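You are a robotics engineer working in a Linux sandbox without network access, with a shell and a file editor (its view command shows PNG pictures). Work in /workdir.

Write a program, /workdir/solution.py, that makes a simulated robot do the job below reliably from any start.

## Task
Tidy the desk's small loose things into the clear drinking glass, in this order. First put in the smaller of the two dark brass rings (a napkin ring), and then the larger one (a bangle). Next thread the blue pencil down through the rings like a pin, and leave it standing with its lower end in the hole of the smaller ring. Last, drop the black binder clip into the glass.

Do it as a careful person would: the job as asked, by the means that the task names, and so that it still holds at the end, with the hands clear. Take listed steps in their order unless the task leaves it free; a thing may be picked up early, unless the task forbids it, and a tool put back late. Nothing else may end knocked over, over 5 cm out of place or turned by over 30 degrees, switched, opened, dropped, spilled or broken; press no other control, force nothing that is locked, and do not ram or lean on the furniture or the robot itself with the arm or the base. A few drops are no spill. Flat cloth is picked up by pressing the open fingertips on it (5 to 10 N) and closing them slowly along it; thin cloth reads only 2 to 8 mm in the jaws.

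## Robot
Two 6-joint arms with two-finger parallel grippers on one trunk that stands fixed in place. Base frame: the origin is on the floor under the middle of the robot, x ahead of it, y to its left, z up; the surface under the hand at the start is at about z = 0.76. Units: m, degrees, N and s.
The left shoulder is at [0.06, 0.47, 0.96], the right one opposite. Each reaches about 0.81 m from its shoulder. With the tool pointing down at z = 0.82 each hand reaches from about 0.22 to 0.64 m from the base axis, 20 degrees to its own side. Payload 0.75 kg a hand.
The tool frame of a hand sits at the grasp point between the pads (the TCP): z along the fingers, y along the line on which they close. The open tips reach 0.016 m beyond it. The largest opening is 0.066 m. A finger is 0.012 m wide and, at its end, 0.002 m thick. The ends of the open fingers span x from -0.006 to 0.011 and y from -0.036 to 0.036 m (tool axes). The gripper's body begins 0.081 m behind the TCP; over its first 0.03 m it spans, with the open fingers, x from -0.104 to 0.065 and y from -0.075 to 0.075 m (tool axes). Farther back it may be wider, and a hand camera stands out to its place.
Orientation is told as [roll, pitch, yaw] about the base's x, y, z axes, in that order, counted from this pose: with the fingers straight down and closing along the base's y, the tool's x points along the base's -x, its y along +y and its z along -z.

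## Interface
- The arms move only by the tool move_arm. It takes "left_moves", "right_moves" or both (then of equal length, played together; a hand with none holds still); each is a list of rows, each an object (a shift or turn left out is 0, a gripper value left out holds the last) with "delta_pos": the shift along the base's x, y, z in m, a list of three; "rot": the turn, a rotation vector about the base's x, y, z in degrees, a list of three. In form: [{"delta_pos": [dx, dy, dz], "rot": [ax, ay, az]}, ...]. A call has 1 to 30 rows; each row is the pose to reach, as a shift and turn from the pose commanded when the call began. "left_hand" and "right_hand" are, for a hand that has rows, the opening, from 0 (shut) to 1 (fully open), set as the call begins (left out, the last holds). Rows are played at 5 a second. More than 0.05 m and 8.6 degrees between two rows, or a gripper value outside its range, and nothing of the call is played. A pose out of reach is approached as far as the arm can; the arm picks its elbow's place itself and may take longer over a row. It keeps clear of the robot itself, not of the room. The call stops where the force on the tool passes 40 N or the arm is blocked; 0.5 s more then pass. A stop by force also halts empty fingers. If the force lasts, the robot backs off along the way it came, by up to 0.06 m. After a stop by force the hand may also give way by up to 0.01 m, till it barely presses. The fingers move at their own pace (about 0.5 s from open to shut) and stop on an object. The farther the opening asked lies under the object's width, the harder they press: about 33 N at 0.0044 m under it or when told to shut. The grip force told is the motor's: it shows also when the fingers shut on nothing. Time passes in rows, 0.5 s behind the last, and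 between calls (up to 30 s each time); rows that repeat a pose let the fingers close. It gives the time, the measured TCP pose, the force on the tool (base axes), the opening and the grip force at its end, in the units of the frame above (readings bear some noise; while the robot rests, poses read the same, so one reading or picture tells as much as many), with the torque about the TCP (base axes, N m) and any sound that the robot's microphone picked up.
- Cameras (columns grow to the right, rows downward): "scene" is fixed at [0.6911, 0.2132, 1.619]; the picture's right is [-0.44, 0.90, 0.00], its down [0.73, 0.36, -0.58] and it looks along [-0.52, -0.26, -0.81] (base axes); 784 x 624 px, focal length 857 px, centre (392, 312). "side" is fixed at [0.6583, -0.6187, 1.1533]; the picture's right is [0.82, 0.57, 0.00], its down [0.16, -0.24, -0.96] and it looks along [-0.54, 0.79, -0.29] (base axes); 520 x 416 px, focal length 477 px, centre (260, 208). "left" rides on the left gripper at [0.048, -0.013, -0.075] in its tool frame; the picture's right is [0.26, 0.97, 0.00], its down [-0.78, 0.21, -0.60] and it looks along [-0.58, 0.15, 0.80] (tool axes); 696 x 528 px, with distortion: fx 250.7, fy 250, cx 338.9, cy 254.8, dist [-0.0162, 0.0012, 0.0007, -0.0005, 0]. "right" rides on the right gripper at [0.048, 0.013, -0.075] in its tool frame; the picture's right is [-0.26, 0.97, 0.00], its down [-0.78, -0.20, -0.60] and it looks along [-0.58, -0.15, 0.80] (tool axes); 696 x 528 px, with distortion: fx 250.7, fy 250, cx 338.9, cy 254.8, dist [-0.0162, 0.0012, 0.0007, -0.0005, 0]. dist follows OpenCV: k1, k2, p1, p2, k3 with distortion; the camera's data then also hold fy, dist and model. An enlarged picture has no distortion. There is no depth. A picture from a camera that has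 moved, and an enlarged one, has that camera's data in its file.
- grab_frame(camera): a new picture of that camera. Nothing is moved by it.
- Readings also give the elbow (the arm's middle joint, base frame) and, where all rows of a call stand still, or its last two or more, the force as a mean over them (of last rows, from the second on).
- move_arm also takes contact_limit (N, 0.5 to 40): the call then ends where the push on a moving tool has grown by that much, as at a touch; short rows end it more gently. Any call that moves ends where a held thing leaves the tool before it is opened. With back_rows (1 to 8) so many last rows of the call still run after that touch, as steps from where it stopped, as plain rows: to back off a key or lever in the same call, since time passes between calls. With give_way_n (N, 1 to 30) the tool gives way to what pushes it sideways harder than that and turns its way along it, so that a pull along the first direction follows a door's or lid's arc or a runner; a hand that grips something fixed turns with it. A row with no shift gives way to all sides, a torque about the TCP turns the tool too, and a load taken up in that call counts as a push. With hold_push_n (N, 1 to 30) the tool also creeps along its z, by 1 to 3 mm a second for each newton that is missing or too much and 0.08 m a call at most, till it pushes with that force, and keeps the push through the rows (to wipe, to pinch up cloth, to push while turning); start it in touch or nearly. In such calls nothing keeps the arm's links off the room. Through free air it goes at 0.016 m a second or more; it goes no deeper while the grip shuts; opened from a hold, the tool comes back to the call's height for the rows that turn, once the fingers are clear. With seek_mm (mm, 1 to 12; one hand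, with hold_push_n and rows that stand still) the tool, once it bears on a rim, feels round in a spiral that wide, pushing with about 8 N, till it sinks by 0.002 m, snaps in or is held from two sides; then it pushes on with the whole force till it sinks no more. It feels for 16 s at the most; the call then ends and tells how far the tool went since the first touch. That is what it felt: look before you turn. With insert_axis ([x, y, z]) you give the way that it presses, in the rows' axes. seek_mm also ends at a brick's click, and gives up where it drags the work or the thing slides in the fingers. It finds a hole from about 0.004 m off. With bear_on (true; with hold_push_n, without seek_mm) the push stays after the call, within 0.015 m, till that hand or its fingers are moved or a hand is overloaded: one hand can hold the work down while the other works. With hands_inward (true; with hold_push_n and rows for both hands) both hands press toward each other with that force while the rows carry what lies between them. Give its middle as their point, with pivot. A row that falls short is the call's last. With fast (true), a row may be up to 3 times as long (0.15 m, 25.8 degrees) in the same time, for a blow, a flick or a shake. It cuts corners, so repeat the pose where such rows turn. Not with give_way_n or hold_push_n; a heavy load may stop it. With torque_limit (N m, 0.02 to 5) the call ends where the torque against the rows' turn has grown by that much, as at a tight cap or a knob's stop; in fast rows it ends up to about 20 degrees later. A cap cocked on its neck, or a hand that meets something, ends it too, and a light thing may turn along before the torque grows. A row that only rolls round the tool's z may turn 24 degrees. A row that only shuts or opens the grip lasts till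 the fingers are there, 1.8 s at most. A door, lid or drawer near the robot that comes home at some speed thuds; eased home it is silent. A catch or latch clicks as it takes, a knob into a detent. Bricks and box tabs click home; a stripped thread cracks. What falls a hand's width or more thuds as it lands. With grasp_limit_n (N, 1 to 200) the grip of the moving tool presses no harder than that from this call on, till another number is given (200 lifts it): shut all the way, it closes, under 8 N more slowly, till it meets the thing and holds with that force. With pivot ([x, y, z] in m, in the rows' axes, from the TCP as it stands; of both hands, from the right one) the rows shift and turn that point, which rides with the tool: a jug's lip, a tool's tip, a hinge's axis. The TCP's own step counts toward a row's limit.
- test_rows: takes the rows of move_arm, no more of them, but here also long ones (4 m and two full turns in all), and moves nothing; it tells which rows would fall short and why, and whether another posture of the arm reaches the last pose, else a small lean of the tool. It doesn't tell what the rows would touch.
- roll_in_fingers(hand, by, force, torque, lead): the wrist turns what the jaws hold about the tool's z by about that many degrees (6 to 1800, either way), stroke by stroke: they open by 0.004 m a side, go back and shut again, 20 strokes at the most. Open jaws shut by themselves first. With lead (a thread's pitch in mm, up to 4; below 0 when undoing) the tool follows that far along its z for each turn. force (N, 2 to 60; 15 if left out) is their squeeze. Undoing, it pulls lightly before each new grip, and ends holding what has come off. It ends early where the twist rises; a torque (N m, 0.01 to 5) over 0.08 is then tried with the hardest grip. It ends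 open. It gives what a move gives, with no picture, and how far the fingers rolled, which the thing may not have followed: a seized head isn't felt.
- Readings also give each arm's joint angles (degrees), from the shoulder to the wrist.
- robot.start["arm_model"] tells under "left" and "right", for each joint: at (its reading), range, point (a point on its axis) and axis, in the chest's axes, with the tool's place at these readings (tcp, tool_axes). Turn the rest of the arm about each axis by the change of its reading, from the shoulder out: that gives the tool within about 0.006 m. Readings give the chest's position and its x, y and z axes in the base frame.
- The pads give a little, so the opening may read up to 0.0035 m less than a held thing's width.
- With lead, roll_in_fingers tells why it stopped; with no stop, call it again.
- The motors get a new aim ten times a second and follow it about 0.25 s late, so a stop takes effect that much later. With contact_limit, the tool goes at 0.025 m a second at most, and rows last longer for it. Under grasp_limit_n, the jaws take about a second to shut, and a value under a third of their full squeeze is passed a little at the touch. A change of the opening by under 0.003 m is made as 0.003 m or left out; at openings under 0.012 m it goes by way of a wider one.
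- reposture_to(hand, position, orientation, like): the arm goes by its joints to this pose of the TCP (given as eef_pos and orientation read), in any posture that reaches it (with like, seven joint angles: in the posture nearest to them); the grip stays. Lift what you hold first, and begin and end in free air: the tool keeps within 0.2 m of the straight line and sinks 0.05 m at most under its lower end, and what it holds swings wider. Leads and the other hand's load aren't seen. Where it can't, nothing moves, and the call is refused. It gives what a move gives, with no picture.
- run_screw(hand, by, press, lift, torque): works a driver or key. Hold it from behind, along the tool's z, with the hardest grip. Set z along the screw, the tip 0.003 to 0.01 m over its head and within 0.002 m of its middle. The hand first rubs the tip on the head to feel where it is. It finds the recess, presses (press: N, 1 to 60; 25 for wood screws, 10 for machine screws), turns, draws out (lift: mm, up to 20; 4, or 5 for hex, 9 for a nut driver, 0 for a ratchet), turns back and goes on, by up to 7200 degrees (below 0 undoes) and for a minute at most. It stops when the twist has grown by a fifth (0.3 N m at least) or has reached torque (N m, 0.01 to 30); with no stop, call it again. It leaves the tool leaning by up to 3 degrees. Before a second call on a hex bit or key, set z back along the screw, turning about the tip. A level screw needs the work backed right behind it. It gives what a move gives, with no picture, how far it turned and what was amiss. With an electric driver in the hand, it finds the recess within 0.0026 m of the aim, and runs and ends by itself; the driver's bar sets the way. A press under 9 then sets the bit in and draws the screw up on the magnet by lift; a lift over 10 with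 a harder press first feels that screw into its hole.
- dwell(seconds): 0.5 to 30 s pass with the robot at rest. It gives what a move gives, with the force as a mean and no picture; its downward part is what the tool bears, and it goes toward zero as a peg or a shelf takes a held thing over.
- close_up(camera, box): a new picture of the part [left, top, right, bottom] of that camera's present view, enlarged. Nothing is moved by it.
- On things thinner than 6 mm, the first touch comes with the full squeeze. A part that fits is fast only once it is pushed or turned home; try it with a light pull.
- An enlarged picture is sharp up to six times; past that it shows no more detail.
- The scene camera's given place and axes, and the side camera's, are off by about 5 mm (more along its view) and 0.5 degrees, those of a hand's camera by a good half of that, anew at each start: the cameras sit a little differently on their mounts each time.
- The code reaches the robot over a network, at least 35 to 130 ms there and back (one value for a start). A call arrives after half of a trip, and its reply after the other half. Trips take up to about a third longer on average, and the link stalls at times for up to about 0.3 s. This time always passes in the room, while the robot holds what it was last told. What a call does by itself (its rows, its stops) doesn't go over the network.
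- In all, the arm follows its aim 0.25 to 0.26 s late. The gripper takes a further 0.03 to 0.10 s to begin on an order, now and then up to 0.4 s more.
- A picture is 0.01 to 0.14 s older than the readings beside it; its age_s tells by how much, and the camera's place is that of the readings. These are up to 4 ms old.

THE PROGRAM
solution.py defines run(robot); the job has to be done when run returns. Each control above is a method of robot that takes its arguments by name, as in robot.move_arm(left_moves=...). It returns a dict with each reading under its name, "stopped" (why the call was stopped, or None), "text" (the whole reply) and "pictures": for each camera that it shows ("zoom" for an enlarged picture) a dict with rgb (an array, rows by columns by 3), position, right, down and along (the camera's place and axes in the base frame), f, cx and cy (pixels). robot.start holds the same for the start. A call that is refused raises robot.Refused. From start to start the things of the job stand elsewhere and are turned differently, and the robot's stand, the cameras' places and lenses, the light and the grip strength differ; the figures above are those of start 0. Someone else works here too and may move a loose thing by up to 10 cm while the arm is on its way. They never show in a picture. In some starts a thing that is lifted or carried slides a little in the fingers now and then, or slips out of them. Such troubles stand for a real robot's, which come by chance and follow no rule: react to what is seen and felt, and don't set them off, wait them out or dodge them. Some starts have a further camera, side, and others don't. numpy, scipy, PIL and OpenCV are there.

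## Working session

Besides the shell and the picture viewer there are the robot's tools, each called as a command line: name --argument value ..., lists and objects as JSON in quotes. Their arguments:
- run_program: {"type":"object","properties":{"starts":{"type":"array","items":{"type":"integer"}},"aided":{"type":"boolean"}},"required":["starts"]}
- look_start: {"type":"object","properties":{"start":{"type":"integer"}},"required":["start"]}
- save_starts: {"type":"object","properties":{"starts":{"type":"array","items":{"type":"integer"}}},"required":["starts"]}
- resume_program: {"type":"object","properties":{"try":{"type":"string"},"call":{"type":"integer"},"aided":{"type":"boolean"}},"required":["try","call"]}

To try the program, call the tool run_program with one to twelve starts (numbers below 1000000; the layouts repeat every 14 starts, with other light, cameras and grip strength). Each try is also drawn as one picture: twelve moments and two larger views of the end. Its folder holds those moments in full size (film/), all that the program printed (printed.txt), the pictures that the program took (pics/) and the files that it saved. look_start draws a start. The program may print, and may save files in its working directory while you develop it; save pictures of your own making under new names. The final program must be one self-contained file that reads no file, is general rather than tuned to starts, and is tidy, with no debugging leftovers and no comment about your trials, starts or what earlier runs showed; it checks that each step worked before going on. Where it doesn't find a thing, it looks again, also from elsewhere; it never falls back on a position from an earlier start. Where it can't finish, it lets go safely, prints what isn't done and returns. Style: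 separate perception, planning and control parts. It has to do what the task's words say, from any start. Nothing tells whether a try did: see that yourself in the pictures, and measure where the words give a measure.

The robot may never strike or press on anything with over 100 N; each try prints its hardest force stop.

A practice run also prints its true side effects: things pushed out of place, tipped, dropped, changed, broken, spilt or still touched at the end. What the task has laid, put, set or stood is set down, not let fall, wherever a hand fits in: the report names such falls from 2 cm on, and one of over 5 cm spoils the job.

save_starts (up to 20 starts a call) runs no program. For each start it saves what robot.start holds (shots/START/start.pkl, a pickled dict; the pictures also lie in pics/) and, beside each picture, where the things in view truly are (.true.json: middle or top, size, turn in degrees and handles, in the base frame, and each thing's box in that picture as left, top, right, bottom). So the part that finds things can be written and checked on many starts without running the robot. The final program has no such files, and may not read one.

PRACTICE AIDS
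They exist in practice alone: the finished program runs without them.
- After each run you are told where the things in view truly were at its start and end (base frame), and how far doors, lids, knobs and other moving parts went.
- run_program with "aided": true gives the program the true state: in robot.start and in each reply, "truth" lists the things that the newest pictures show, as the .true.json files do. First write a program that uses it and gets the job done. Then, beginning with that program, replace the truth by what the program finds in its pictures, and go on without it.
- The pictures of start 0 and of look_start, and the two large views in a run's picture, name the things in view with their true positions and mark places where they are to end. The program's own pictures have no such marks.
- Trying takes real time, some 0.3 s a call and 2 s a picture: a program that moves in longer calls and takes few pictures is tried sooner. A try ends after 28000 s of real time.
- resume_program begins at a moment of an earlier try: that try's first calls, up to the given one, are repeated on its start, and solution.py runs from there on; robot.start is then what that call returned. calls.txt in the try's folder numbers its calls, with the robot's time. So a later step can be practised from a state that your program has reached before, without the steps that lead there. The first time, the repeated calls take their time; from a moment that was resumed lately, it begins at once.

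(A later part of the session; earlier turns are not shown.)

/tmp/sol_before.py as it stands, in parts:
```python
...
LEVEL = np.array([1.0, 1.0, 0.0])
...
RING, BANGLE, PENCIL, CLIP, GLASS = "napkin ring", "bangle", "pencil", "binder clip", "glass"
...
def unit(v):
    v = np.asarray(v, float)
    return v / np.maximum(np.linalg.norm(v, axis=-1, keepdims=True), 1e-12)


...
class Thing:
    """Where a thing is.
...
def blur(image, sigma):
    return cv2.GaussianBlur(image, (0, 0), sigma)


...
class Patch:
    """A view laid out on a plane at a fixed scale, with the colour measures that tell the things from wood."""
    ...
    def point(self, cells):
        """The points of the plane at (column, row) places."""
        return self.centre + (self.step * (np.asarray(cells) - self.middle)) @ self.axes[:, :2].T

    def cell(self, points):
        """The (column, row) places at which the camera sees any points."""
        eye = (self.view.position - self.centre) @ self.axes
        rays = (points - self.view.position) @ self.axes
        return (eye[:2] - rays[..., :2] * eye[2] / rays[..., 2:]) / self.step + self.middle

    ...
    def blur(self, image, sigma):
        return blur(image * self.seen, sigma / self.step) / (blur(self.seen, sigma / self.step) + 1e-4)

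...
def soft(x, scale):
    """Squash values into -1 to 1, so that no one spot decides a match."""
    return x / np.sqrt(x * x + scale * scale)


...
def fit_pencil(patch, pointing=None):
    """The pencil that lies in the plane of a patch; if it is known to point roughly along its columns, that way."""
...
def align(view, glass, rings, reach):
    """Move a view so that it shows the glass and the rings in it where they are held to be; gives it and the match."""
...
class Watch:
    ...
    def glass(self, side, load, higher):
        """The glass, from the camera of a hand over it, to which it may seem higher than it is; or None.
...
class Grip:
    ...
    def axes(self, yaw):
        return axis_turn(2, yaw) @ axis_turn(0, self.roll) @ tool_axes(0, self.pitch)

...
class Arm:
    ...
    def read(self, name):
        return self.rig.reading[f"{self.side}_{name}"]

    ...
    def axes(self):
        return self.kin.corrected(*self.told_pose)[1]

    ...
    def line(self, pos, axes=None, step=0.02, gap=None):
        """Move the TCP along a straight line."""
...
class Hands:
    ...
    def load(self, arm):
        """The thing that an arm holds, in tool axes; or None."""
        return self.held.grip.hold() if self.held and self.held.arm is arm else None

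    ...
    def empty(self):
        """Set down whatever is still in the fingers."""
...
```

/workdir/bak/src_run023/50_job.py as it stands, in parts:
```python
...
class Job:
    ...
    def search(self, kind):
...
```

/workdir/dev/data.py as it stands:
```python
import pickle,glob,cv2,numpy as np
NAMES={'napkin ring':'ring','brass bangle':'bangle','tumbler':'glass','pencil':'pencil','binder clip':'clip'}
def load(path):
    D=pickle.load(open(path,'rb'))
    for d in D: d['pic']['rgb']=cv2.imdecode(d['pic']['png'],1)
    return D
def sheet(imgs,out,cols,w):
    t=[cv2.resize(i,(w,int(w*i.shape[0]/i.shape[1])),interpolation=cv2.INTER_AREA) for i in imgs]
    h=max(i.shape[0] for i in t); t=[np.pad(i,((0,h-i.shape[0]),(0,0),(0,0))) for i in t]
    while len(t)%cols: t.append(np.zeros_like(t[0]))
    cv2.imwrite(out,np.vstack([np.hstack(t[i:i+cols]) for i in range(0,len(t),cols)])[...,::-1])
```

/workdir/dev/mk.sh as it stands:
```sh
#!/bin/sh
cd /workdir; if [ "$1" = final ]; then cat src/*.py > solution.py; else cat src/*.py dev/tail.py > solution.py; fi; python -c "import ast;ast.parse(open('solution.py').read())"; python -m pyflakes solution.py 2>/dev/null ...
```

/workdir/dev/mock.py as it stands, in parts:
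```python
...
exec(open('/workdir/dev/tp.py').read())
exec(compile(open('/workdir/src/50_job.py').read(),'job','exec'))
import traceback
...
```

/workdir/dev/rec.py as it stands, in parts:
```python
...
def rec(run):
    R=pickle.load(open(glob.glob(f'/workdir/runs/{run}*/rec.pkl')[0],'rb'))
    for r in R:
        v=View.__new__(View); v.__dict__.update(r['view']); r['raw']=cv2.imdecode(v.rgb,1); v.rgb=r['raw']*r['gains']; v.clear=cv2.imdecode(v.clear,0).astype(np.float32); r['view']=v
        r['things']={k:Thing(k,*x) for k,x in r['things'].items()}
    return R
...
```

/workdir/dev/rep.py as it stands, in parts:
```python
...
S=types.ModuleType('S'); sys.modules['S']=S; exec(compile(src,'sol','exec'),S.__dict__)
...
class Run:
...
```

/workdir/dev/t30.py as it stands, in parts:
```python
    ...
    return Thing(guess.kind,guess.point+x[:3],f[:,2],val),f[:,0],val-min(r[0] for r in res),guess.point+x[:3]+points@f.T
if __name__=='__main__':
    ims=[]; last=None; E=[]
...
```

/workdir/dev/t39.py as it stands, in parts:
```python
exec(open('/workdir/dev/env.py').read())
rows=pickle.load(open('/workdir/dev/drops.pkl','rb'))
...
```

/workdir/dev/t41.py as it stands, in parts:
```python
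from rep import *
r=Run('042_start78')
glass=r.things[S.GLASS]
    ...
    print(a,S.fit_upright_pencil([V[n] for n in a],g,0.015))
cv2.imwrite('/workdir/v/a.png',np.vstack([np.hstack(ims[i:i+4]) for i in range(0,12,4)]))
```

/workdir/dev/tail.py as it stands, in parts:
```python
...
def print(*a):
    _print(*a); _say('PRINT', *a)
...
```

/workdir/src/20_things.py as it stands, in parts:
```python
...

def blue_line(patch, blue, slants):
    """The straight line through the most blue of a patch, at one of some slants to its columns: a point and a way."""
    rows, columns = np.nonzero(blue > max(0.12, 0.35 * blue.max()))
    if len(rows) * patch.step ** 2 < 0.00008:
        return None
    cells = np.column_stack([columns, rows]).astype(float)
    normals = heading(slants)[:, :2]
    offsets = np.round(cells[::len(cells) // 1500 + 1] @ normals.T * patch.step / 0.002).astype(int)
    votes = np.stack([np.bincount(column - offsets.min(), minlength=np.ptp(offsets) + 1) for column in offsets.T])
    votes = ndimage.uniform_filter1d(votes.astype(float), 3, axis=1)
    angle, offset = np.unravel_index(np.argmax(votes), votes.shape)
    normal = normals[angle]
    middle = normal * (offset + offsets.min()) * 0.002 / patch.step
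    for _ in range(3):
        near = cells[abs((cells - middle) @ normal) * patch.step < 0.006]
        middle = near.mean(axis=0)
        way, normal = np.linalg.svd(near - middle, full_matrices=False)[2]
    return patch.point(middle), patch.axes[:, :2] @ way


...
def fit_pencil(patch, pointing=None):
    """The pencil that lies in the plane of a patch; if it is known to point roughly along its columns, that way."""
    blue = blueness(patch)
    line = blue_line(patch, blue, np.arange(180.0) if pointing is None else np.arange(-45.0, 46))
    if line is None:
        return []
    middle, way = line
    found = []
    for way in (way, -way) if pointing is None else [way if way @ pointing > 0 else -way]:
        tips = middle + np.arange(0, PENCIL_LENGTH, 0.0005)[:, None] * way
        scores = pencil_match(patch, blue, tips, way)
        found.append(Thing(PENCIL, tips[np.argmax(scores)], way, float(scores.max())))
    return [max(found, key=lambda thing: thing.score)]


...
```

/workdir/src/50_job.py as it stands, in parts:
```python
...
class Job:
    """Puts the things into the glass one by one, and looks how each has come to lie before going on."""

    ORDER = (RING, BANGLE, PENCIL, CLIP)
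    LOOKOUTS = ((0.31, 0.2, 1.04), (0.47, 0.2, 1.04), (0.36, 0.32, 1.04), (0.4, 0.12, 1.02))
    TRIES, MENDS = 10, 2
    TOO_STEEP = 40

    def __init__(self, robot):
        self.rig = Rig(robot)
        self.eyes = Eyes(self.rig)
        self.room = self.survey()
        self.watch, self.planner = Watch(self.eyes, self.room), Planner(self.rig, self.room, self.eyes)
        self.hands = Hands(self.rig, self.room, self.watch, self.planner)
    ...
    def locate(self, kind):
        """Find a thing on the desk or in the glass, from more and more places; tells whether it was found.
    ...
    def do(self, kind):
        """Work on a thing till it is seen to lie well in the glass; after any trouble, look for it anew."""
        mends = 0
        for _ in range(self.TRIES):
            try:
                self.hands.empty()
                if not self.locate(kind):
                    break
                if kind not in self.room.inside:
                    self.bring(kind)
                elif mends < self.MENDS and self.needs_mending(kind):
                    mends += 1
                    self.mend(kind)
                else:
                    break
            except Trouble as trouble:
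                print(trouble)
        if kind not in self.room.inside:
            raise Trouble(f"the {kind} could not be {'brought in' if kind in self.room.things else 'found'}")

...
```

```bash
cd /workdir/dev && sed -n 100,112p tail.py && cat > t42.py <<'E'
# library of views of the held pencil
exec(open('/workdir/dev/rec.py').read().split("if __name__")[0])
import re,os
def vec(s): return np.array(s.split(),float)
C=[]
for d in sorted(glob.glob('/workdir/runs/0[23]*')):
    b=os.path.basename(d)
    if b<'025' or not os.path.exists(d+'/rec.pkl') or not os.path.exists(d+'/log.txt'): continue
    try: R=rec(b)
    except Exception as e: print(b,e); continue
    pics=[]; n=0
    for l in open(d+'/log.txt'):
        m=re.search(r'pic (\d+) (\w+)',l)
        if m: pics.append(int(m[1]))
        m=re.search(r'fit_upright_pencil \[<pencil \[(.*?)\] \[(.*?)\] s.*?> ([\d.]+)\] -> <pencil \[(.*?)\] \[(.*?)\] s([\d.]+)',l)
        if m:
            g=Thing(PENCIL,vec(m[1]),unit(vec(m[2]))); t=Thing(PENCIL,vec(m[4]),unit(vec(m[5])),float(m[6])); doubt=float(m[3])
            for i in pics[-2:]:
                r=R[i]; al=r.get('aligned') or r.get('align')
                if al is None: continue
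                v=r['view']; v.position,v.axes=al[0],al[1]
                middle=g.point-0.08*g.way; facing=unit(np.cross(g.way,middle-v.position)); axes=np.column_stack([facing,g.way,np.cross(facing,g.way)])
                p=Patch(v,middle,(0.03+4*doubt,0.13),0.0008,axes)
                C.append(dict(run=b,i=i,cam=r['cam'],g=(g.point,g.way),t=(t.point,t.way,t.score),doubt=doubt,eye=v.position,
                    patch={k:(x.astype(np.float16) if k in('seen','light','redness','brass') else x) for k,x in p.__dict__.items() if k!='view'})); n+=1
    print(b,n,end=' | ',flush=True)
pickle.dump(C,open('pens.pkl','wb')); print(len(C))
E
python t42.py
```

```text
    except Exception: _say(traceback.format_exc()); _print(traceback.format_exc()[-600:])
    j = _job[0]
    if j and j.room: _say('END', _f(list(j.room.things.values())), j.room.inside, "cpu", round(time.process_time() - t0), "MB", __import__("resource").getrusage(0).ru_maxrss // 1024, "lookalikes", len(j.room.lookalikes))
    out = []
    for cam, t, v, tr, th, al in _rec:
        d = dict(v.__dict__); g = j.eyes.gains[cam]
        d['rgb'] = cv2.imencode('.png', np.clip(np.round(v.rgb / g), 0, 255).astype(np.uint8))[1]; d['clear'] = cv2.imencode('.png', v.clear.astype(np.uint8))[1]
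        out.append(dict(al=al, cam=cam, t=t, view=d, gains=g, truth=tr, things={k: (x.point, x.way) for k, x in th.items()}))
    pickle.dump(out, open('rec.pkl', 'wb'))
025_start27 0 | 025_start28 0 | 025_start29 0 | 025_start30 0 | 025_start33 0 | 025_start36 0 | 025_start37 0 | 026_start39 0 | 026_start40 0 | 026_start41 0 | 026_start42 0 | 026_start43 0 | 026_start44 0 | 027_start40 0 | 028_start40 0 | 029_start45 0 | 029_start46 0 | 029_start47 0 | 029_start48 0 | 029_start49 0 | 029_start50 0 | 030_start51 0 | 030_start52 0 | 030_start53 0 | 030_start54 0 | 030_start55 0 | 030_start56 0 | 035_start61 0 | 035_start65 0 | 035_start67 0 | 037_start39 0 | 037_start42 0 | 037_start46 0 | 037_start53 0 | 037_start65 0 | 037_start67 0 | 0
```

```bash
cd /workdir/dev && sed -i "s/al=r.get('aligned') or r.get('align')/al=r.get('al')/" t42.py && python t42.py && ls -la pens.pkl && cat > t43.py <<'E'
exec(open('/workdir/dev/env.py').read())
import types
C=pickle.load(open('pens.pkl','rb'))
def mk(c):
    p=Patch.__new__(Patch); p.__dict__.update({k:(x.astype(np.float32) if getattr(x,'dtype',None)==np.float16 else x) for k,x in c['patch'].items()})
    p.view=types.SimpleNamespace(position=c['eye']); return p
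def silhouette(patch,k=0.2,s=0.3,r=0.02):
    light,redness=(patch.blur(i,0.001) for i in (patch.light,patch.redness))
    around=cv2.morphologyEx(light,cv2.MORPH_CLOSE,np.ones((1,int(0.016/patch.step)|1)))
    return k*soft(around-light,s)*(redness<r)*patch.seen
old=blueness
def test(extra):
    global blueness
    blueness=lambda p: old(p)+extra(p)
    out=[]
    for c in C:
        p=mk(c); f=fit_pencil(p,c['g'][1]); tp,tw,ts=c['t']
        if not f: out.append((np.nan,np.nan,np.nan,ts,c['cam']=='scene')); continue
        s=f[0]; n=unit(np.cross(s.point-c['eye'],s.way)); ends=tp-np.array([[0.03],[0.12]])*tw
        out.append((1000*abs((ends-c['eye'])@n).max(),1000*np.cross(n,unit(s.point-c['eye']))@(tp-c['eye']),s.score,ts,c['cam']=='scene'))
    return np.array(out,float)
def rep(name,o):
    for sc in (1,0):
        a=o[o[:,4]==sc]; g=a[a[:,3]>=2]; L=g[g[:,2]>0.55]
        print(name,'scene' if sc else 'hand ',len(a),'none',np.isnan(a[:,0]).sum(),'off>2.5',(g[:,0]>2.5).sum(),'off p50/90/99',np.nanpercentile(g[:,0],[50,90,99]).round(2),'len used',len(L),'len mean %.1f sd %.1f max %.0f'%(L[:,1].mean(),L[:,1].std(),abs(L[:,1]).max()))
if __name__=='__main__':
    o0=test(lambda p:0); rep('old',o0)
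    for k,s,r in ((0.2,0.3,0.02),(0.15,0.4,0.0),(0.2,0.5,-0.01)):
        o=test(partial(silhouette,k=k,s=s,r=r)); rep(f'{k} {s} {r}',o)
        for c,a,b in zip(C,o0,o):
            if np.isnan(a[0])!=np.isnan(b[0]) or (a[0]>2.5)!=(b[0]>2.5): print('    ',c['run'],c['i'],c['cam'],a[:4].round(2),b[:3].round(2))
E
python t43.py
```

```text
025_start27 10 | 025_start28 10 | 025_start29 10 | 025_start30 10 | 025_start33 10 | 025_start36 10 | 025_start37 12 | 026_start39 26 | 026_start40 10 | 026_start41 10 | 026_start42 10 | 026_start43 10 | 026_start44 10 | 027_start40 0 | 028_start40 10 | 029_start45 24 | 029_start46 36 | 029_start47 20 | 029_start48 24 | 029_start49 24 | 029_start50 30 | 030_start51 10 | 030_start52 10 | 030_start53 10 | 030_start54 10 | 030_start55 10 | 030_start56 10 | 035_start61 12 | 035_start65 10 | 035_start67 10 | 037_start39 10 | 037_start42 12 | 037_start46 12 | 037_start53 10 | 037_start65 10 | 037_start67 12 | 474
-rw-r--r-- 1 agent agent 168916080 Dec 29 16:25 pens.pkl
old scene 237 none 0 off>2.5 0 off p50/90/99 [0.3  0.66 0.92] len used 202 len mean 0.0 sd 3.9 max 18
old hand  237 none 4 off>2.5 0 off p50/90/99 [0.32 0.61 0.96] len used 141 len mean 1.3 sd 4.6 max 27
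0.2 0.3 0.02 scene 237 none 0 off>2.5 0 off p50/90/99 [0.37 0.72 1.21] len used 220 len mean 0.4 sd 4.9 max 19
0.2 0.3 0.02 hand  237 none 0 off>2.5 1 off p50/90/99 [0.4  0.78 1.68] len used 167 len mean 1.9 sd 4.9 max 27
     029_start50 35 right [nan nan nan  1.] [  4.44 -18.73   0.22]
     029_start50 38 right [nan nan nan  1.] [  5.46 -19.65   0.27]
     029_start50 50 right [  0.22 -38.95   0.11   2.  ] [8.36 5.39 0.29]
     029_start50 66 right [nan nan nan  1.] [ 7.66 -5.76  0.32]
     029_start50 69 right [nan nan nan  1.] [ 6.06 -4.88  0.33]
0.15 0.4 0.0 scene 237 none 0 off>2.5 0 off p50/90/99 [0.34 0.69 1.13] len used 212 len mean 0.2 sd 4.7 max 20
0.15 0.4 0.0 hand  237 none 0 off>2.5 1 off p50/90/99 [0.38 0.75 1.47] len used 162 len mean 1.6 sd 4.7 max 27
     029_start50 35 right [nan nan nan  1.] [  4.49 -19.09   0.23]
     029_start50 38 right [nan nan nan  1.] [  5.42 -20.4    0.21]
     029_start50 50 right [  0.22 -38.95   0.11   2.  ] [7.62 5.14 0.23]
     029_start50 66 right [nan nan nan  1.] [ 7.08 -6.38  0.33]
     029_start50 69 right [nan nan nan  1.] [ 6.31 -4.94  0.31]
0.2 0.5 -0.01 scene 237 none 0 off>2.5 0 off p50/90/99 [0.34 0.72 1.15] len used 211 len mean 0.3 sd 4.7 max 20
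0.2 0.5 -0.01 hand  237 none 0 off>2.5 1 off p50/90/99 [0.39 0.74 1.47] len used 164 len mean 1.6 sd 4.7 max 27
     029_start50 35 right [nan nan nan  1.] [  4.49 -19.18   0.25]
     029_start50 38 right [nan nan nan  1.] [  5.42 -20.42   0.24]
     029_start50 50 right [  0.22 -38.95   0.11   2.  ] [7.65 4.6  0.24]
     029_start50 66 right [nan nan nan  1.] [ 6.86 -6.48  0.34]
     029_start50 69 right [nan nan nan  1.] [ 5.91 -4.83  0.33]
```

```bash
cd /workdir/dev && cat > t44.py <<'E'
exec(open('t43.py').read().split("if __name__")[0])
import rep as RP
ims=[]
def tile(p,way,name):
    global blueness
    blueness=old; f0=fit_pencil(p,way)
    blueness=lambda p: old(p)+silhouette(p,0.15,0.4,0.0); f=fit_pencil(p,way); b=blueness(p)
    g=np.exp(p.light); rgb=np.dstack([g*np.exp(-p.redness/2),g,g*np.exp(p.redness/2)]).clip(0,255).astype(np.uint8)
    bb=cv2.cvtColor((np.clip(b/0.4,0,1)*255).astype(np.uint8),cv2.COLOR_GRAY2BGR)
    for ff,col in((f0,(0,255,0)),(f,(0,0,255))):
        for t in ff:
            a,c=p.cell(t.point),p.cell(t.point-0.17*t.way); cv2.line(bb,tuple(a.astype(int).tolist()),tuple(c.astype(int).tolist()),col,1)
    im=np.zeros((330,450,3),np.uint8); x=np.hstack([rgb,bb])[:330,:450]; im[:x.shape[0],:x.shape[1]]=x; cv2.putText(im,name+' '+str([round(t.score,2) for t in f]),(4,18),0,0.55,(0,255,255),2); ims.append(im)
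for c in C:
    if c['run']=='029_start50' and c['i'] in(35,38,50,66): tile(mk(c),c['g'][1],str(c['i']))
r=RP.Run('042_start78'); S=RP.S; glass=r.things[GLASS]; ring=S.Thing(RING,glass.point*LEVEL+[-0.003,0,0.778])
g=Thing(PENCIL,np.array([0.4752,0.1131,0.8991]),unit([0.1089,-0.1711,-0.9792]))
for n in (194,197,201,209,216,270,272,275):
    view=S.align(r.view(n,'right'),glass,[ring],0.035)[0]
    middle=g.point-0.08*g.way; facing=unit(np.cross(g.way,middle-view.position)); axes=np.column_stack([facing,g.way,np.cross(facing,g.way)])
    tile(Patch(view,middle,(0.09,0.13),0.0008,axes),g.way,str(n))
cv2.imwrite('/workdir/v/a.png',np.vstack([np.hstack(ims[i:i+4]) for i in range(0,12,4)]))
E
python t44.py
```

```text
(no output)
```

View /workdir/v/a.png

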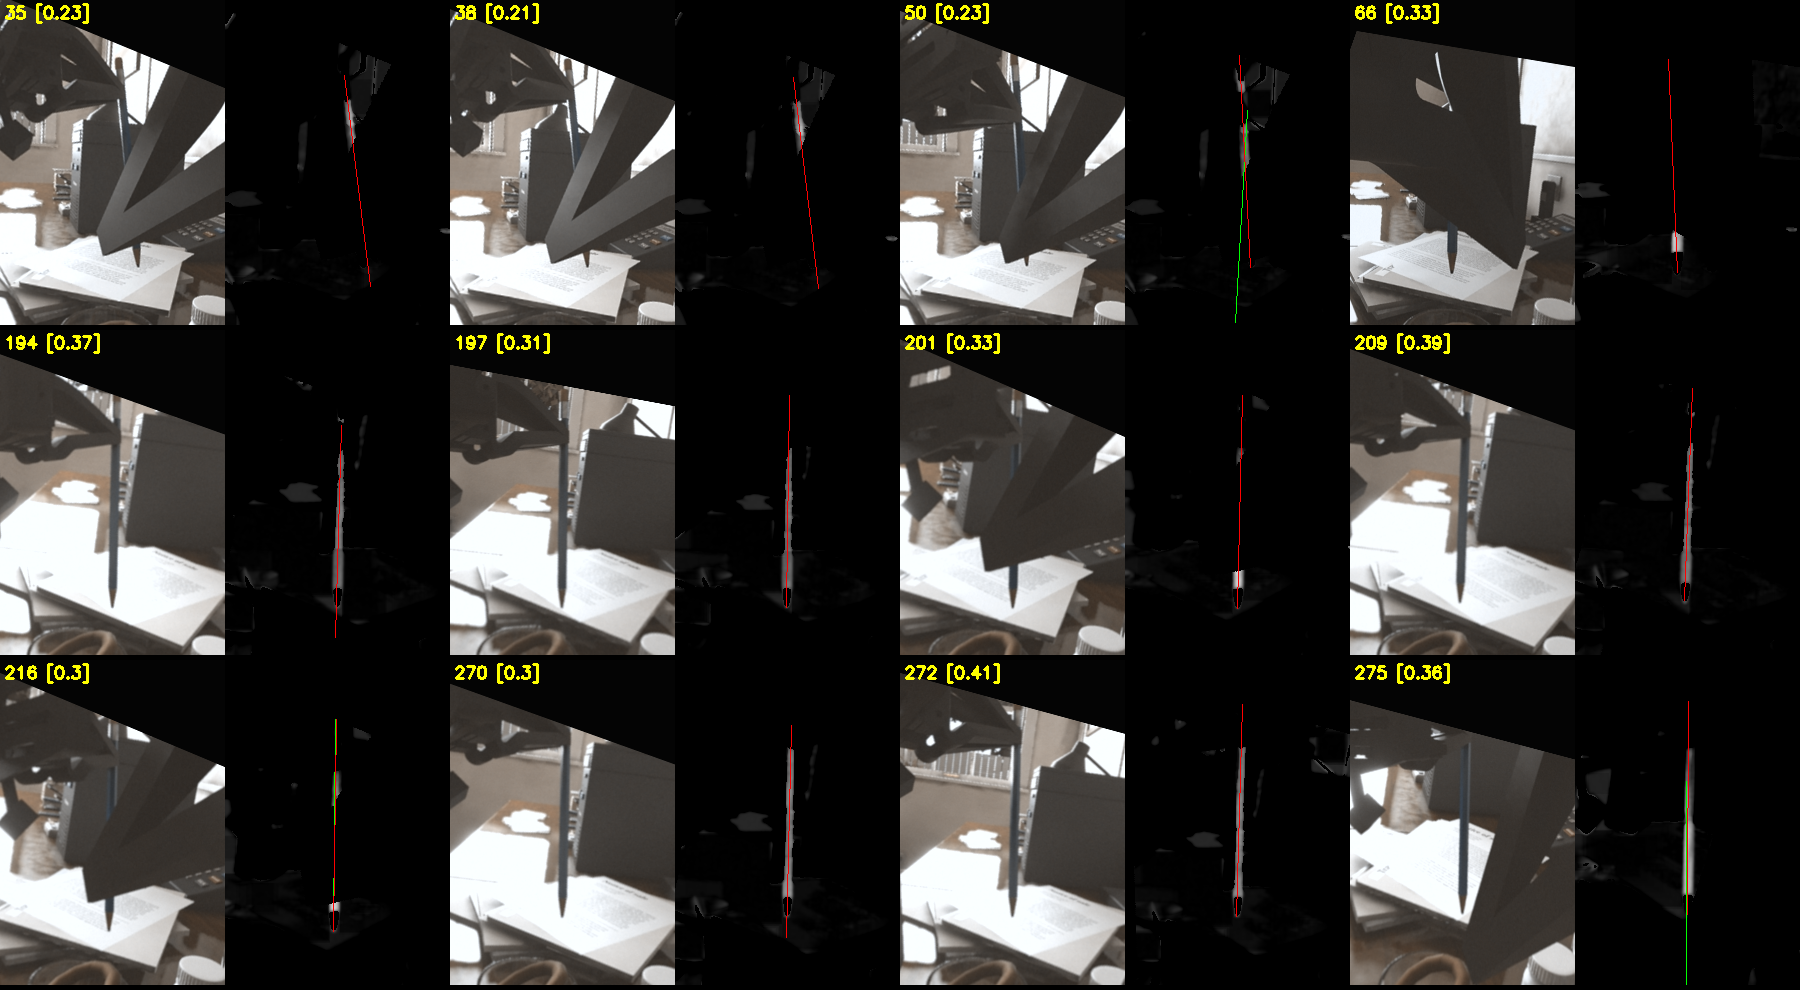

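```bash
cd /workdir && python - <<'E'
import re
p='src/20_things.py'; s=open(p).read()
s=s.replace('''def blue_line(patch, blue, slants):''','''def silhouette(patch):
    """How much each place of a patch looks like an upright blue stick against the light: dark, and not red."""
    light, redness = (patch.blur(image, 0.001) for image in (patch.light, patch.redness))
    beside = cv2.morphologyEx(light, cv2.MORPH_CLOSE, np.ones((1, int(0.016 / patch.step) | 1)))
    return 0.15 * soft(beside - light, 0.4) * (redness < 0) * patch.seen


def blue_line(patch, blue, slants):''')
s=s.replace('''    return patch.point(middle), patch.axes[:, :2] @ way
''','''    if np.ptp(near @ way) * patch.step < 0.025:
        return None
    return patch.point(middle), patch.axes[:, :2] @ way
''')
s=s.replace('''    blue = blueness(patch)
    line = blue_line(''','''    blue = blueness(patch) + (0 if pointing is None else silhouette(patch))
    line = blue_line(''')
open(p,'w').write(s)
p='src/50_job.py'; s=open(p).read()
s=s.replace("TRIES, MENDS = 10, 2","TRIES, MENDS = 14, 2")
s=s.replace('''        for _ in range(self.TRIES):
            try:
                self.hands.empty()
                if not self.locate(kind):
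                    break
''','''        for tries_left in range(self.TRIES, -1, -1):
            try:
                self.hands.empty()
                if not self.locate(kind) or not tries_left:
                    break
''')
open(p,'w').write(s)
E
diff -r src bak/src_run042; cd dev && python - <<'E'
exec(open('t43.py').read().split("def silhouette")[0]+"old=blueness\n"+"def test"+open('t43.py').read().split("def test")[1].split("if __name__")[0])
o=test(lambda p:0); rep('new',o)
for c,b in zip(C,o):
    if np.isnan(b[0]) or b[0]>2.5: print(c['run'],c['i'],c['cam'],b[:4].round(2))
E
python t41.py | tail -8 | cut -c1-170
```

```text
diff -r src/20_things.py bak/src_run042/20_things.py
200,206d199
< def silhouette(patch):
<     """How much each place of a patch looks like an upright blue stick against the light: dark, and not red."""
<     light, redness = (patch.blur(image, 0.001) for image in (patch.light, patch.redness))
<     beside = cv2.morphologyEx(light, cv2.MORPH_CLOSE, np.ones((1, int(0.016 / patch.step) | 1)))
<     return 0.15 * soft(beside - light, 0.4) * (redness < 0) * patch.seen
< 
< 
224,225d216
<     if np.ptp(near @ way) * patch.step < 0.025:
<         return None
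247c238
<     blue = blueness(patch) + (0 if pointing is None else silhouette(patch))
---
>     blue = blueness(patch)
diff -r src/50_job.py bak/src_run042/50_job.py
13c13
<     TRIES, MENDS = 14, 2
---
>     TRIES, MENDS = 10, 2
135c135
<         for tries_left in range(self.TRIES, -1, -1):
---
>         for _ in range(self.TRIES):
138c138
<                 if not self.locate(kind) or not tries_left:
---
>                 if not self.locate(kind):
new scene 237 none 0 off>2.5 0 off p50/90/99 [0.34 0.69 1.13] len used 212 len mean 0.2 sd 4.7 max 20
new hand  237 none 2 off>2.5 1 off p50/90/99 [0.38 0.75 1.47] len used 162 len mean 1.6 sd 4.7 max 27
029_start50 35 right [  4.49 -19.09   0.23   1.  ]
029_start50 38 right [  5.42 -20.4    0.21   1.  ]
029_start50 50 right [7.62 5.14 0.23 2.  ]
029_start50 52 right [5.18 8.35 0.32 1.  ]
029_start50 54 right [2.72 3.38 0.64 1.  ]
029_start50 66 right [nan nan nan  1.]
029_start50 69 right [nan nan nan  1.]
(193, 194) Thing(kind='pencil', point=array([0.4767, 0.1102, 0.8851]), way=array([ 0.0855, -0.1592, -0.9835]), score=2.0)
(193, 194, 197) Thing(kind='pencil', point=array([0.4765, 0.1101, 0.8836]), way=array([ 0.0878, -0.16  , -0.9832]), score=3.0)
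(193, 194, 197, 201) Thing(kind='pencil', point=array([0.4766, 0.11  , 0.8842]), way=array([ 0.0897, -0.1615, -0.9828]), score=4.0)
(208, 209) Thing(kind='pencil', point=array([0.4744, 0.1112, 0.8884]), way=array([ 0.075 , -0.1677, -0.983 ]), score=2.0)
(208, 209, 212, 216) Thing(kind='pencil', point=array([0.4742, 0.1109, 0.8847]), way=array([ 0.0862, -0.173 , -0.9811]), score=4.0)
(269, 270) Thing(kind='pencil', point=array([0.4751, 0.1129, 0.8979]), way=array([ 0.0873, -0.1628, -0.9828]), score=2.0)
(269, 270, 272) Thing(kind='pencil', point=array([0.475 , 0.1129, 0.8977]), way=array([ 0.0841, -0.1616, -0.9833]), score=3.0)
(269, 270, 272, 275) Thing(kind='pencil', point=array([0.4753, 0.1127, 0.8969]), way=array([ 0.0898, -0.1655, -0.9821]), score=4.0)
```

```bash
cd /workdir && cat dev/mocks.sh; sh dev/mk.sh >/dev/null; timeout 560 sh dev/mocks.sh 0 3 2>&1 | tail -12 | cut -c1-200
```

```text
#!/bin/sh
cd /workdir
(timeout 560 python dev/mock.py $(seq $1 2 $2) > /tmp/m0.txt 2>&1 & timeout 560 python dev/mock.py $(seq $(($1+1)) 2 $2) > /tmp/m1.txt 2>&1; wait)
cat /tmp/m0.txt /tmp/m1.txt | sort -n > /tmp/m.txt
echo ok $(grep -c ' OK ' /tmp/m.txt) relays $(grep -o '[0-9]R' /tmp/m.txt | wc -l); grep -v ' OK ' /tmp/m.txt | cut -c1-300
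ok 4 relays 1
```

```bash
cd /workdir && sh dev/mk.sh final && md5sum solution.py && cp -r src bak/src_run044 && cp solution.py bak/solution_run044.py && python -m pyflakes solution.py 2>/dev/null; awk 'length>120' solution.py | wc -l; grep -n "open(\|pickle\|development" solution.py; python -c "import solution"
```

```text
35593fb259ee7c646b9622c9c6297e48  solution.py
0
```

run_program --starts '[81,82,83,84,85,86]'

```text
start 81: the program ran to its end; ended at 414 s after 305 calls; force stops 0; side effects: none; picture: runs/044_start81/film.png
truly, at the start (base frame, m): napkin ring middle [0.244, -0.046, 0.766], turned 95.0 degrees; tumbler middle [0.311, 0.097, 0.806], turned 107.0 degrees; brass bangle middle [0.439, -0.131, 0.766], turned 87.0 degrees; pencil middle [0.326, 0.197, 0.764], turned 21.0 degrees; binder clip middle [0.469, -0.027, 0.768], turned -43.0 degrees; usb stick middle [0.54, -0.1, 0.764], turned -20.0 degrees; letter middle [0.41, -0.345, 0.787], its own corners [[0.273, -0.268, 0.79], [0.301, -0.455, 0.77], [0.547, -0.422, 0.789], [0.518, -0.235, 0.766]], 100% lying open; stapled manual middle [0.425, -0.31, 0.763], turned -82.0 degrees; monitor middle [0.7, -0.115, 0.975], turned -88.0 degrees; lid middle [0.54, 0.07, 0.799], turned -90.0 degrees; lid middle [0.575, 0.13, 0.844], turned -90.0 degrees; balm jar middle [0.54, 0.07, 0.781], turned -90.0 degrees; keyboard middle [0.445, -0.425, 0.778], turned -52.0 degrees; vitamin bottle middle [0.575, 0.13, 0.804], turned -90.0 degrees; monitor power key middle [0.661, -0.342, 0.863], slid to -0.0 (shut 0.0, open 0.003)
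truly, at the end (base frame, m): napkin ring middle [0.31, 0.097, 0.778], turned -96.0 degrees; tumbler middle [0.311, 0.097, 0.806], turned 106.0 degrees; brass bangle middle [0.312, 0.098, 0.834], turned 130.0 degrees; pencil middle [0.283, 0.098, 0.849], turned -12.0 degrees; binder clip middle [0.32, 0.094, 0.8], turned -176.0 degrees; letter middle [0.41, -0.345, 0.787], its own corners [[0.273, -0.268, 0.79], [0.301, -0.455, 0.77], [0.547, -0.422, 0.789], [0.518, -0.235, 0.766]], 100% lying open; keyboard middle [0.445, -0.425, 0.778], turned -52.0 degrees; keyboard enter key middle [0.485, -0.472, 0.786], slid to -0.0 (shut 0.0, open 0.003); stapled manual middle [0.425, -0.31, 0.763], turned -82.0 degrees; file folder middle [0.47, 0.45, 0.764], turned -30.0 degrees; legal pad middle [0.37, -0.58, 0.763], turned 10.0 degrees; file folder middle [0.51, 0.426, 0.781], turned 14.0 degrees; stapled report middle [0.5, 0.42, 0.773], turned -70.0 degrees; letter middle [0.55, 0.42, 0.803], its own corners [[0.374, 0.413, 0.803], [0.513, 0.248, 0.803], [0.726, 0.427, 0.803], [0.588, 0.592, 0.803]], 100% lying open; stapled report middle [0.54, 0.42, 0.79], turned -30.0 degrees; file folder middle [0.55, 0.402, 0.798], turned 58.0 degrees
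truly, parts that move: monitor power key slides from 0 (shut) to 3 (open) mm: -0 at the start, -0 to -0 on the way, -0 at the end; keyboard enter key slides from 0 (shut) to 3 (open) mm: -0 at the start, -0 to -0 on the way, -0 at the end; keyboard print key slides from 0 (shut) to 3 (open) mm: -0 at the start, -0 to -0 on the way, -0 at the end

start 82: the program ran to its end; ended at 433 s after 306 calls; force stops 0; side effects: none; picture: runs/044_start82/film.png
truly, at the start (base frame, m): napkin ring middle [0.303, -0.093, 0.766], turned 61.0 degrees; tumbler middle [0.33, 0.1, 0.806], turned -90.0 degrees; brass bangle middle [0.435, -0.122, 0.766], turned -7.0 degrees; pencil middle [0.25, 0.35, 0.764], turned 85.0 degrees; binder clip middle [0.438, 0.054, 0.768], turned -98.0 degrees; letter middle [0.41, -0.345, 0.787], its own corners [[0.273, -0.268, 0.79], [0.301, -0.455, 0.77], [0.547, -0.422, 0.789], [0.518, -0.235, 0.766]], 100% lying open; usb stick middle [0.54, -0.1, 0.764], turned -20.0 degrees; stapled manual middle [0.425, -0.31, 0.763], turned -82.0 degrees; monitor middle [0.7, -0.115, 0.975], turned -88.0 degrees; lid middle [0.575, 0.13, 0.844], turned -90.0 degrees; lid middle [0.54, 0.07, 0.799], turned -90.0 degrees; balm jar middle [0.54, 0.07, 0.781], turned -90.0 degrees; vitamin bottle middle [0.575, 0.13, 0.804], turned -90.0 degrees; keyboard middle [0.445, -0.425, 0.778], turned -52.0 degrees; lid middle [0.67, 0.19, 0.879], turned -90.0 degrees; file folder middle [0.55, 0.402, 0.798], turned 58.0 degrees
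truly, at the end (base frame, m): napkin ring middle [0.333, 0.1, 0.778], turned -137.0 degrees; tumbler middle [0.331, 0.101, 0.806], turned -86.0 degrees; brass bangle middle [0.331, 0.102, 0.834], turned 19.0 degrees; pencil middle [0.318, 0.113, 0.853], turned -52.0 degrees; binder clip middle [0.338, 0.091, 0.809], turned -150.0 degrees; letter middle [0.41, -0.345, 0.787], its own corners [[0.273, -0.268, 0.79], [0.301, -0.455, 0.77], [0.547, -0.422, 0.789], [0.518, -0.235, 0.766]], 100% lying open; keyboard middle [0.445, -0.425, 0.778], turned -52.0 degrees; keyboard enter key middle [0.486, -0.472, 0.786], slid to -0.0 (shut 0.0, open 0.003); stapled manual middle [0.425, -0.31, 0.763], turned -82.0 degrees; file folder middle [0.47, 0.45, 0.764], turned -30.0 degrees; legal pad middle [0.37, -0.58, 0.763], turned 10.0 degrees; file folder middle [0.51, 0.426, 0.781], turned 14.0 degrees; stapled report middle [0.5, 0.42, 0.773], turned -70.0 degrees; letter middle [0.55, 0.42, 0.803], its own corners [[0.374, 0.413, 0.803], [0.512, 0.248, 0.803], [0.726, 0.427, 0.803], [0.587, 0.592, 0.803]], 100% lying open; stapled report middle [0.54, 0.42, 0.79], turned -30.0 degrees; file folder middle [0.55, 0.402, 0.798], turned 58.0 degrees
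truly, parts that move: monitor power key slides from 0 (shut) to 3 (open) mm: -0 at the start, -0 to -0 on the way, -0 at the end; keyboard enter key slides from 0 (shut) to 3 (open) mm: -0 at the start, -0 to -0 on the way, -0 at the end; keyboard print key slides from 0 (shut) to 3 (open) mm: -0 at the start, -0 to -0 on the way, -0 at the end
the fingers missed the pencil

start 83: the program ran to its end; ended at 403 s after 278 calls; force stops 0; side effects: none; picture: runs/044_start83/film.png
truly, at the start (base frame, m): napkin ring middle [0.39, -0.152, 0.766], turned 102.0 degrees; tumbler middle [0.36, 0.026, 0.806], turned 104.0 degrees; brass bangle middle [0.508, -0.069, 0.766], turned -155.0 degrees; pencil middle [0.338, 0.182, 0.764], turned -89.0 degrees; binder clip middle [0.558, 0.039, 0.768], turned -68.0 degrees; letter middle [0.51, -0.345, 0.787], its own corners [[0.373, -0.268, 0.79], [0.401, -0.455, 0.77], [0.647, -0.422, 0.789], [0.618, -0.235, 0.766]], 100% lying open; stapled manual middle [0.525, -0.31, 0.763], turned -82.0 degrees
truly, at the end (base frame, m): napkin ring middle [0.362, 0.022, 0.778], turned 78.0 degrees; tumbler middle [0.36, 0.025, 0.806], turned 103.0 degrees; brass bangle middle [0.359, 0.026, 0.834], turned 148.0 degrees; pencil middle [0.342, 0.004, 0.85], turned 29.0 degrees; binder clip middle [0.362, 0.032, 0.81], turned 22.0 degrees; letter middle [0.51, -0.345, 0.787], its own corners [[0.373, -0.268, 0.79], [0.401, -0.455, 0.77], [0.647, -0.422, 0.789], [0.618, -0.235, 0.766]], 100% lying open; keyboard middle [0.545, -0.425, 0.778], turned -52.0 degrees; legal pad middle [0.47, -0.58, 0.763], turned 10.0 degrees; stapled manual middle [0.525, -0.31, 0.763], turned -82.0 degrees; file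 folder middle [0.57, 0.45, 0.764], turned -30.0 degrees; keyboard enter key middle [0.586, -0.472, 0.786], slid to -0.0 (shut 0.0, open 0.003); stapled report middle [0.6, 0.42, 0.773], turned -70.0 degrees; file folder middle [0.61, 0.426, 0.781], turned 14.0 degrees; letter middle [0.65, 0.42, 0.803], its own corners [[0.474, 0.413, 0.803], [0.612, 0.248, 0.803], [0.826, 0.427, 0.803], [0.687, 0.592, 0.803]], 100% lying open; stapled report middle [0.64, 0.42, 0.79], turned -30.0 degrees; file folder middle [0.65, 0.402, 0.798], turned 58.0 degrees
truly, parts that move: keyboard enter key slides from 0 (shut) to 3 (open) mm: -0 at the start, -0 to -0 on the way, -0 at the end; monitor power key slides from 0 (shut) to 3 (open) mm: -0 at the start, -0 to -0 on the way, -0 at the end; keyboard tray slides from 0 (shut) to 280 (open) mm: 0 at the start, 0 to 0 on the way, 0 at the end; keyboard print key slides from 0 (shut) to 3 (open) mm: -0 at the start, -0 to -0 on the way, -0 at the end

start 84: the program ran to its end; ended at 441 s after 284 calls; force stops 0; side effects: desk bottle2 tipped; desk bottle2 was pushed out of place; picture: runs/044_start84/film.png
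truly, at the start (base frame, m): napkin ring middle [0.239, -0.02, 0.766], turned 6.0 degrees; tumbler middle [0.391, 0.005, 0.806], turned 66.0 degrees; brass bangle middle [0.275, -0.122, 0.766], turned 121.0 degrees; pencil middle [0.239, 0.182, 0.764], turned 73.0 degrees; binder clip middle [0.484, -0.068, 0.768], turned 14.0 degrees; monitor middle [0.7, -0.215, 0.975], turned -88.0 degrees; lid middle [0.575, 0.03, 0.844], turned -90.0 degrees; lid middle [0.54, -0.03, 0.799], turned -90.0 degrees; usb stick middle [0.54, -0.2, 0.764], turned -20.0 degrees; vitamin bottle middle [0.575, 0.03, 0.804], turned -90.0 degrees; balm jar middle [0.54, -0.03, 0.781], turned -90.0 degrees; letter middle [0.41, -0.445, 0.787], its own corners [[0.273, -0.368, 0.79], [0.301, -0.555, 0.77], [0.547, -0.522, 0.789], [0.518, -0.335, 0.766]], 100% lying open; stapled manual middle [0.425, -0.41, 0.763], turned -82.0 degrees; lid middle [0.67, 0.09, 0.879], turned -90.0 degrees
truly, at the end (base frame, m): napkin ring middle [0.391, -0.001, 0.778], turned 116.0 degrees; tumbler middle [0.389, 0.0, 0.806], turned 66.0 degrees; brass bangle middle [0.389, 0.0, 0.834], turned -146.0 degrees; pencil middle [0.365, 0.017, 0.846], turned -36.0 degrees; binder clip middle [0.395, -0.013, 0.796], turned 174.0 degrees; letter middle [0.41, -0.445, 0.787], its own corners [[0.273, -0.368, 0.79], [0.301, -0.555, 0.77], [0.547, -0.522, 0.789], [0.518, -0.335, 0.766]], 100% lying open; stapled manual middle [0.425, -0.41, 0.763], turned -82.0 degrees; keyboard middle [0.445, -0.525, 0.778], turned -52.0 degrees; file folder middle [0.47, 0.35, 0.764], turned -30.0 degrees; keyboard enter key middle [0.486, -0.572, 0.786], slid to -0.0 (shut 0.0, open 0.003); file folder middle [0.51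, 0.326, 0.781], turned 14.0 degrees; stapled report middle [0.5, 0.32, 0.773], turned -70.0 degrees; letter middle [0.55, 0.32, 0.803], its own corners [[0.374, 0.313, 0.803], [0.512, 0.148, 0.803], [0.726, 0.327, 0.803], [0.587, 0.492, 0.803]], 100% lying open; stapled report middle [0.54, 0.32, 0.79], turned -30.0 degrees; file folder middle [0.55, 0.302, 0.798], turned 58.0 degrees; keyboard print key middle [0.551, -0.563, 0.786], slid to -0.0 (shut 0.0, open 0.003)
truly, parts that move: keyboard enter key slides from 0 (shut) to 3 (open) mm: -0 at the start, -0 to -0 on the way, -0 at the end; keyboard print key slides from 0 (shut) to 3 (open) mm: -0 at the start, -0 to -0 on the way, -0 at the end; computer eject key slides from 0 (shut) to 3 (open) mm: -0 at the start, -0 to -0 on the way, -0 at the end; computer backup key slides from 0 (shut) to 3 (open) mm: -0 at the start, -0 to -0 on the way, -0 at the end; disc tray slides from 0 (shut) to 140 (open) mm: 0 at the start, 0 to 0 on the way, 0 at the end
the binder clip has moved

start 85: the program ran to its end; ended at 466 s after 298 calls; force stops 0; side effects: none; picture: runs/044_start85/film.png
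truly, at the start (base frame, m): napkin ring middle [0.239, -0.064, 0.766], turned 178.0 degrees; tumbler middle [0.328, 0.035, 0.806], turned 72.0 degrees; brass bangle middle [0.459, 0.037, 0.766], turned 16.0 degrees; pencil middle [0.374, 0.234, 0.764], turned -179.0 degrees; binder clip middle [0.418, -0.116, 0.768], turned 176.0 degrees; lid middle [0.575, 0.13, 0.844], turned -90.0 degrees; lid middle [0.54, 0.07, 0.799], turned -90.0 degrees; letter middle [0.41, -0.345, 0.787], its own corners [[0.273, -0.268, 0.79], [0.301, -0.455, 0.77], [0.547, -0.422, 0.789], [0.518, -0.235, 0.766]], 100% lying open; stapled manual middle [0.425, -0.31, 0.763], turned -82.0 degrees; usb stick middle [0.54, -0.1, 0.764], turned -20.0 degrees; balm jar middle [0.54, 0.07, 0.781], turned -90.0 degrees; monitor middle [0.7, -0.115, 0.975], turned -88.0 degrees; vitamin bottle middle [0.575, 0.13, 0.804], turned -90.0 degrees
truly, at the end (base frame, m): napkin ring middle [0.329, 0.031, 0.778], turned -76.0 degrees; tumbler middle [0.328, 0.034, 0.806], turned 72.0 degrees; brass bangle middle [0.328, 0.034, 0.832], turned 78.0 degrees; pencil middle [0.321, 0.062, 0.846], turned -76.0 degrees; binder clip middle [0.337, 0.028, 0.801], turned -60.0 degrees; letter middle [0.41, -0.345, 0.787], its own corners [[0.273, -0.268, 0.79], [0.301, -0.455, 0.77], [0.547, -0.422, 0.789], [0.518, -0.235, 0.766]], 100% lying open; keyboard middle [0.445, -0.425, 0.778], turned -52.0 degrees; keyboard enter key middle [0.486, -0.472, 0.786], slid to -0.0 (shut 0.0, open 0.003); file folder middle [0.47, 0.45, 0.764], turned -30.0 degrees; stapled manual middle [0.425, -0.31, 0.763], turned -82.0 degrees; legal pad middle [0.37, -0.58, 0.763], turned 10.0 degrees; file folder middle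 [0.51, 0.426, 0.781], turned 14.0 degrees; stapled report middle [0.5, 0.42, 0.773], turned -70.0 degrees; letter middle [0.55, 0.42, 0.803], its own corners [[0.374, 0.413, 0.803], [0.512, 0.248, 0.803], [0.726, 0.427, 0.803], [0.587, 0.592, 0.803]], 100% lying open; stapled report middle [0.54, 0.42, 0.79], turned -30.0 degrees; file folder middle [0.55, 0.402, 0.798], turned 58.0 degrees
truly, parts that move: monitor power key slides from 0 (shut) to 3 (open) mm: -0 at the start, -0 to -0 on the way, -0 at the end; keyboard enter key slides from 0 (shut) to 3 (open) mm: -0 at the start, -0 to -0 on the way, -0 at the end; keyboard print key slides from 0 (shut) to 3 (open) mm: -0 at the start, -0 to -0 on the way, -0 at the end
the fingers missed the pencil

start 86: the program ran to its end; ended at 397 s after 276 calls; force stops 0; side effects: none; picture: runs/044_start86/film.png
truly, at the start (base frame, m): napkin ring middle [0.265, 0.001, 0.766], turned 59.0 degrees; tumbler middle [0.418, 0.05, 0.806], turned 180.0 degrees; brass bangle middle [0.271, -0.223, 0.766], turned -155.0 degrees; pencil middle [0.404, 0.125, 0.764], turned 177.0 degrees; binder clip middle [0.52, -0.136, 0.768], turned -154.0 degrees; lid middle [0.575, 0.03, 0.844], turned -90.0 degrees; lid middle [0.54, -0.03, 0.799], turned -90.0 degrees; vitamin bottle middle [0.575, 0.03, 0.804], turned -90.0 degrees; balm jar middle [0.54, -0.03, 0.781], turned -90.0 degrees; usb stick middle [0.54, -0.2, 0.764], turned -20.0 degrees; lid middle [0.67, 0.09, 0.879], turned -90.0 degrees; monitor middle [0.7, -0.215, 0.975], turned -88.0 degrees; file folder middle [0.55, 0.302, 0.798], turned 58.0 degrees; stapled report middle [0.5, 0.32, 0.773], turned -70.0 degrees; file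 folder middle [0.51, 0.326, 0.781], turned 14.0 degrees; letter middle [0.55, 0.32, 0.803], its own corners [[0.374, 0.313, 0.803], [0.512, 0.148, 0.803], [0.726, 0.327, 0.803], [0.587, 0.492, 0.803]], 100% lying open
truly, at the end (base frame, m): napkin ring middle [0.419, 0.049, 0.778], turned 133.0 degrees; tumbler middle [0.418, 0.049, 0.806], turned -180.0 degrees; brass bangle middle [0.418, 0.05, 0.833], turned 104.0 degrees; pencil middle [0.392, 0.064, 0.847], turned -36.0 degrees; binder clip middle [0.427, 0.04, 0.797], turned -146.0 degrees; letter middle [0.41, -0.445, 0.787], its own corners [[0.273, -0.368, 0.79], [0.301, -0.555, 0.77], [0.547, -0.522, 0.789], [0.518, -0.335, 0.766]], 100% lying open; stapled manual middle [0.425, -0.41, 0.763], turned -82.0 degrees; keyboard middle [0.445, -0.525, 0.778], turned -52.0 degrees; file folder middle [0.47, 0.35, 0.764], turned -30.0 degrees; computer eject key middle [0.536, 0.68, 1.003], slid to -0.0 (shut 0.0, open 0.003); keyboard enter key middle [0.486, -0.572, 0.786], slid to -0.0 (shut 0.0, open 0.003); file folder middle [0.51, 0.326, 0.781], turned 14.0 degrees; stapled report middle [0.5, 0.32, 0.773], turned -70.0 degrees; letter middle [0.55, 0.32, 0.803], its own corners [[0.374, 0.313, 0.803], [0.512, 0.148, 0.803], [0.726, 0.327, 0.803], [0.587, 0.492, 0.803]], 100% lying open; computer backup key middle [0.536, 0.695, 0.95], slid to -0.0 (shut 0.0, open 0.003); stapled report middle [0.54, 0.32, 0.79], turned -30.0 degrees
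truly, parts that move: computer eject key slides from 0 (shut) to 3 (open) mm: -0 at the start, -0 to -0 on the way, -0 at the end; keyboard enter key slides from 0 (shut) to 3 (open) mm: -0 at the start, -0 to -0 on the way, -0 at the end; computer backup key slides from 0 (shut) to 3 (open) mm: -0 at the start, -0 to -0 on the way, -0 at the end; keyboard print key slides from 0 (shut) to 3 (open) mm: -0 at the start, -0 to -0 on the way, -0 at the end; monitor power key slides from 0 (shut) to 3 (open) mm: -0 at the start, -0 to -0 on the way, -0 at the end
```

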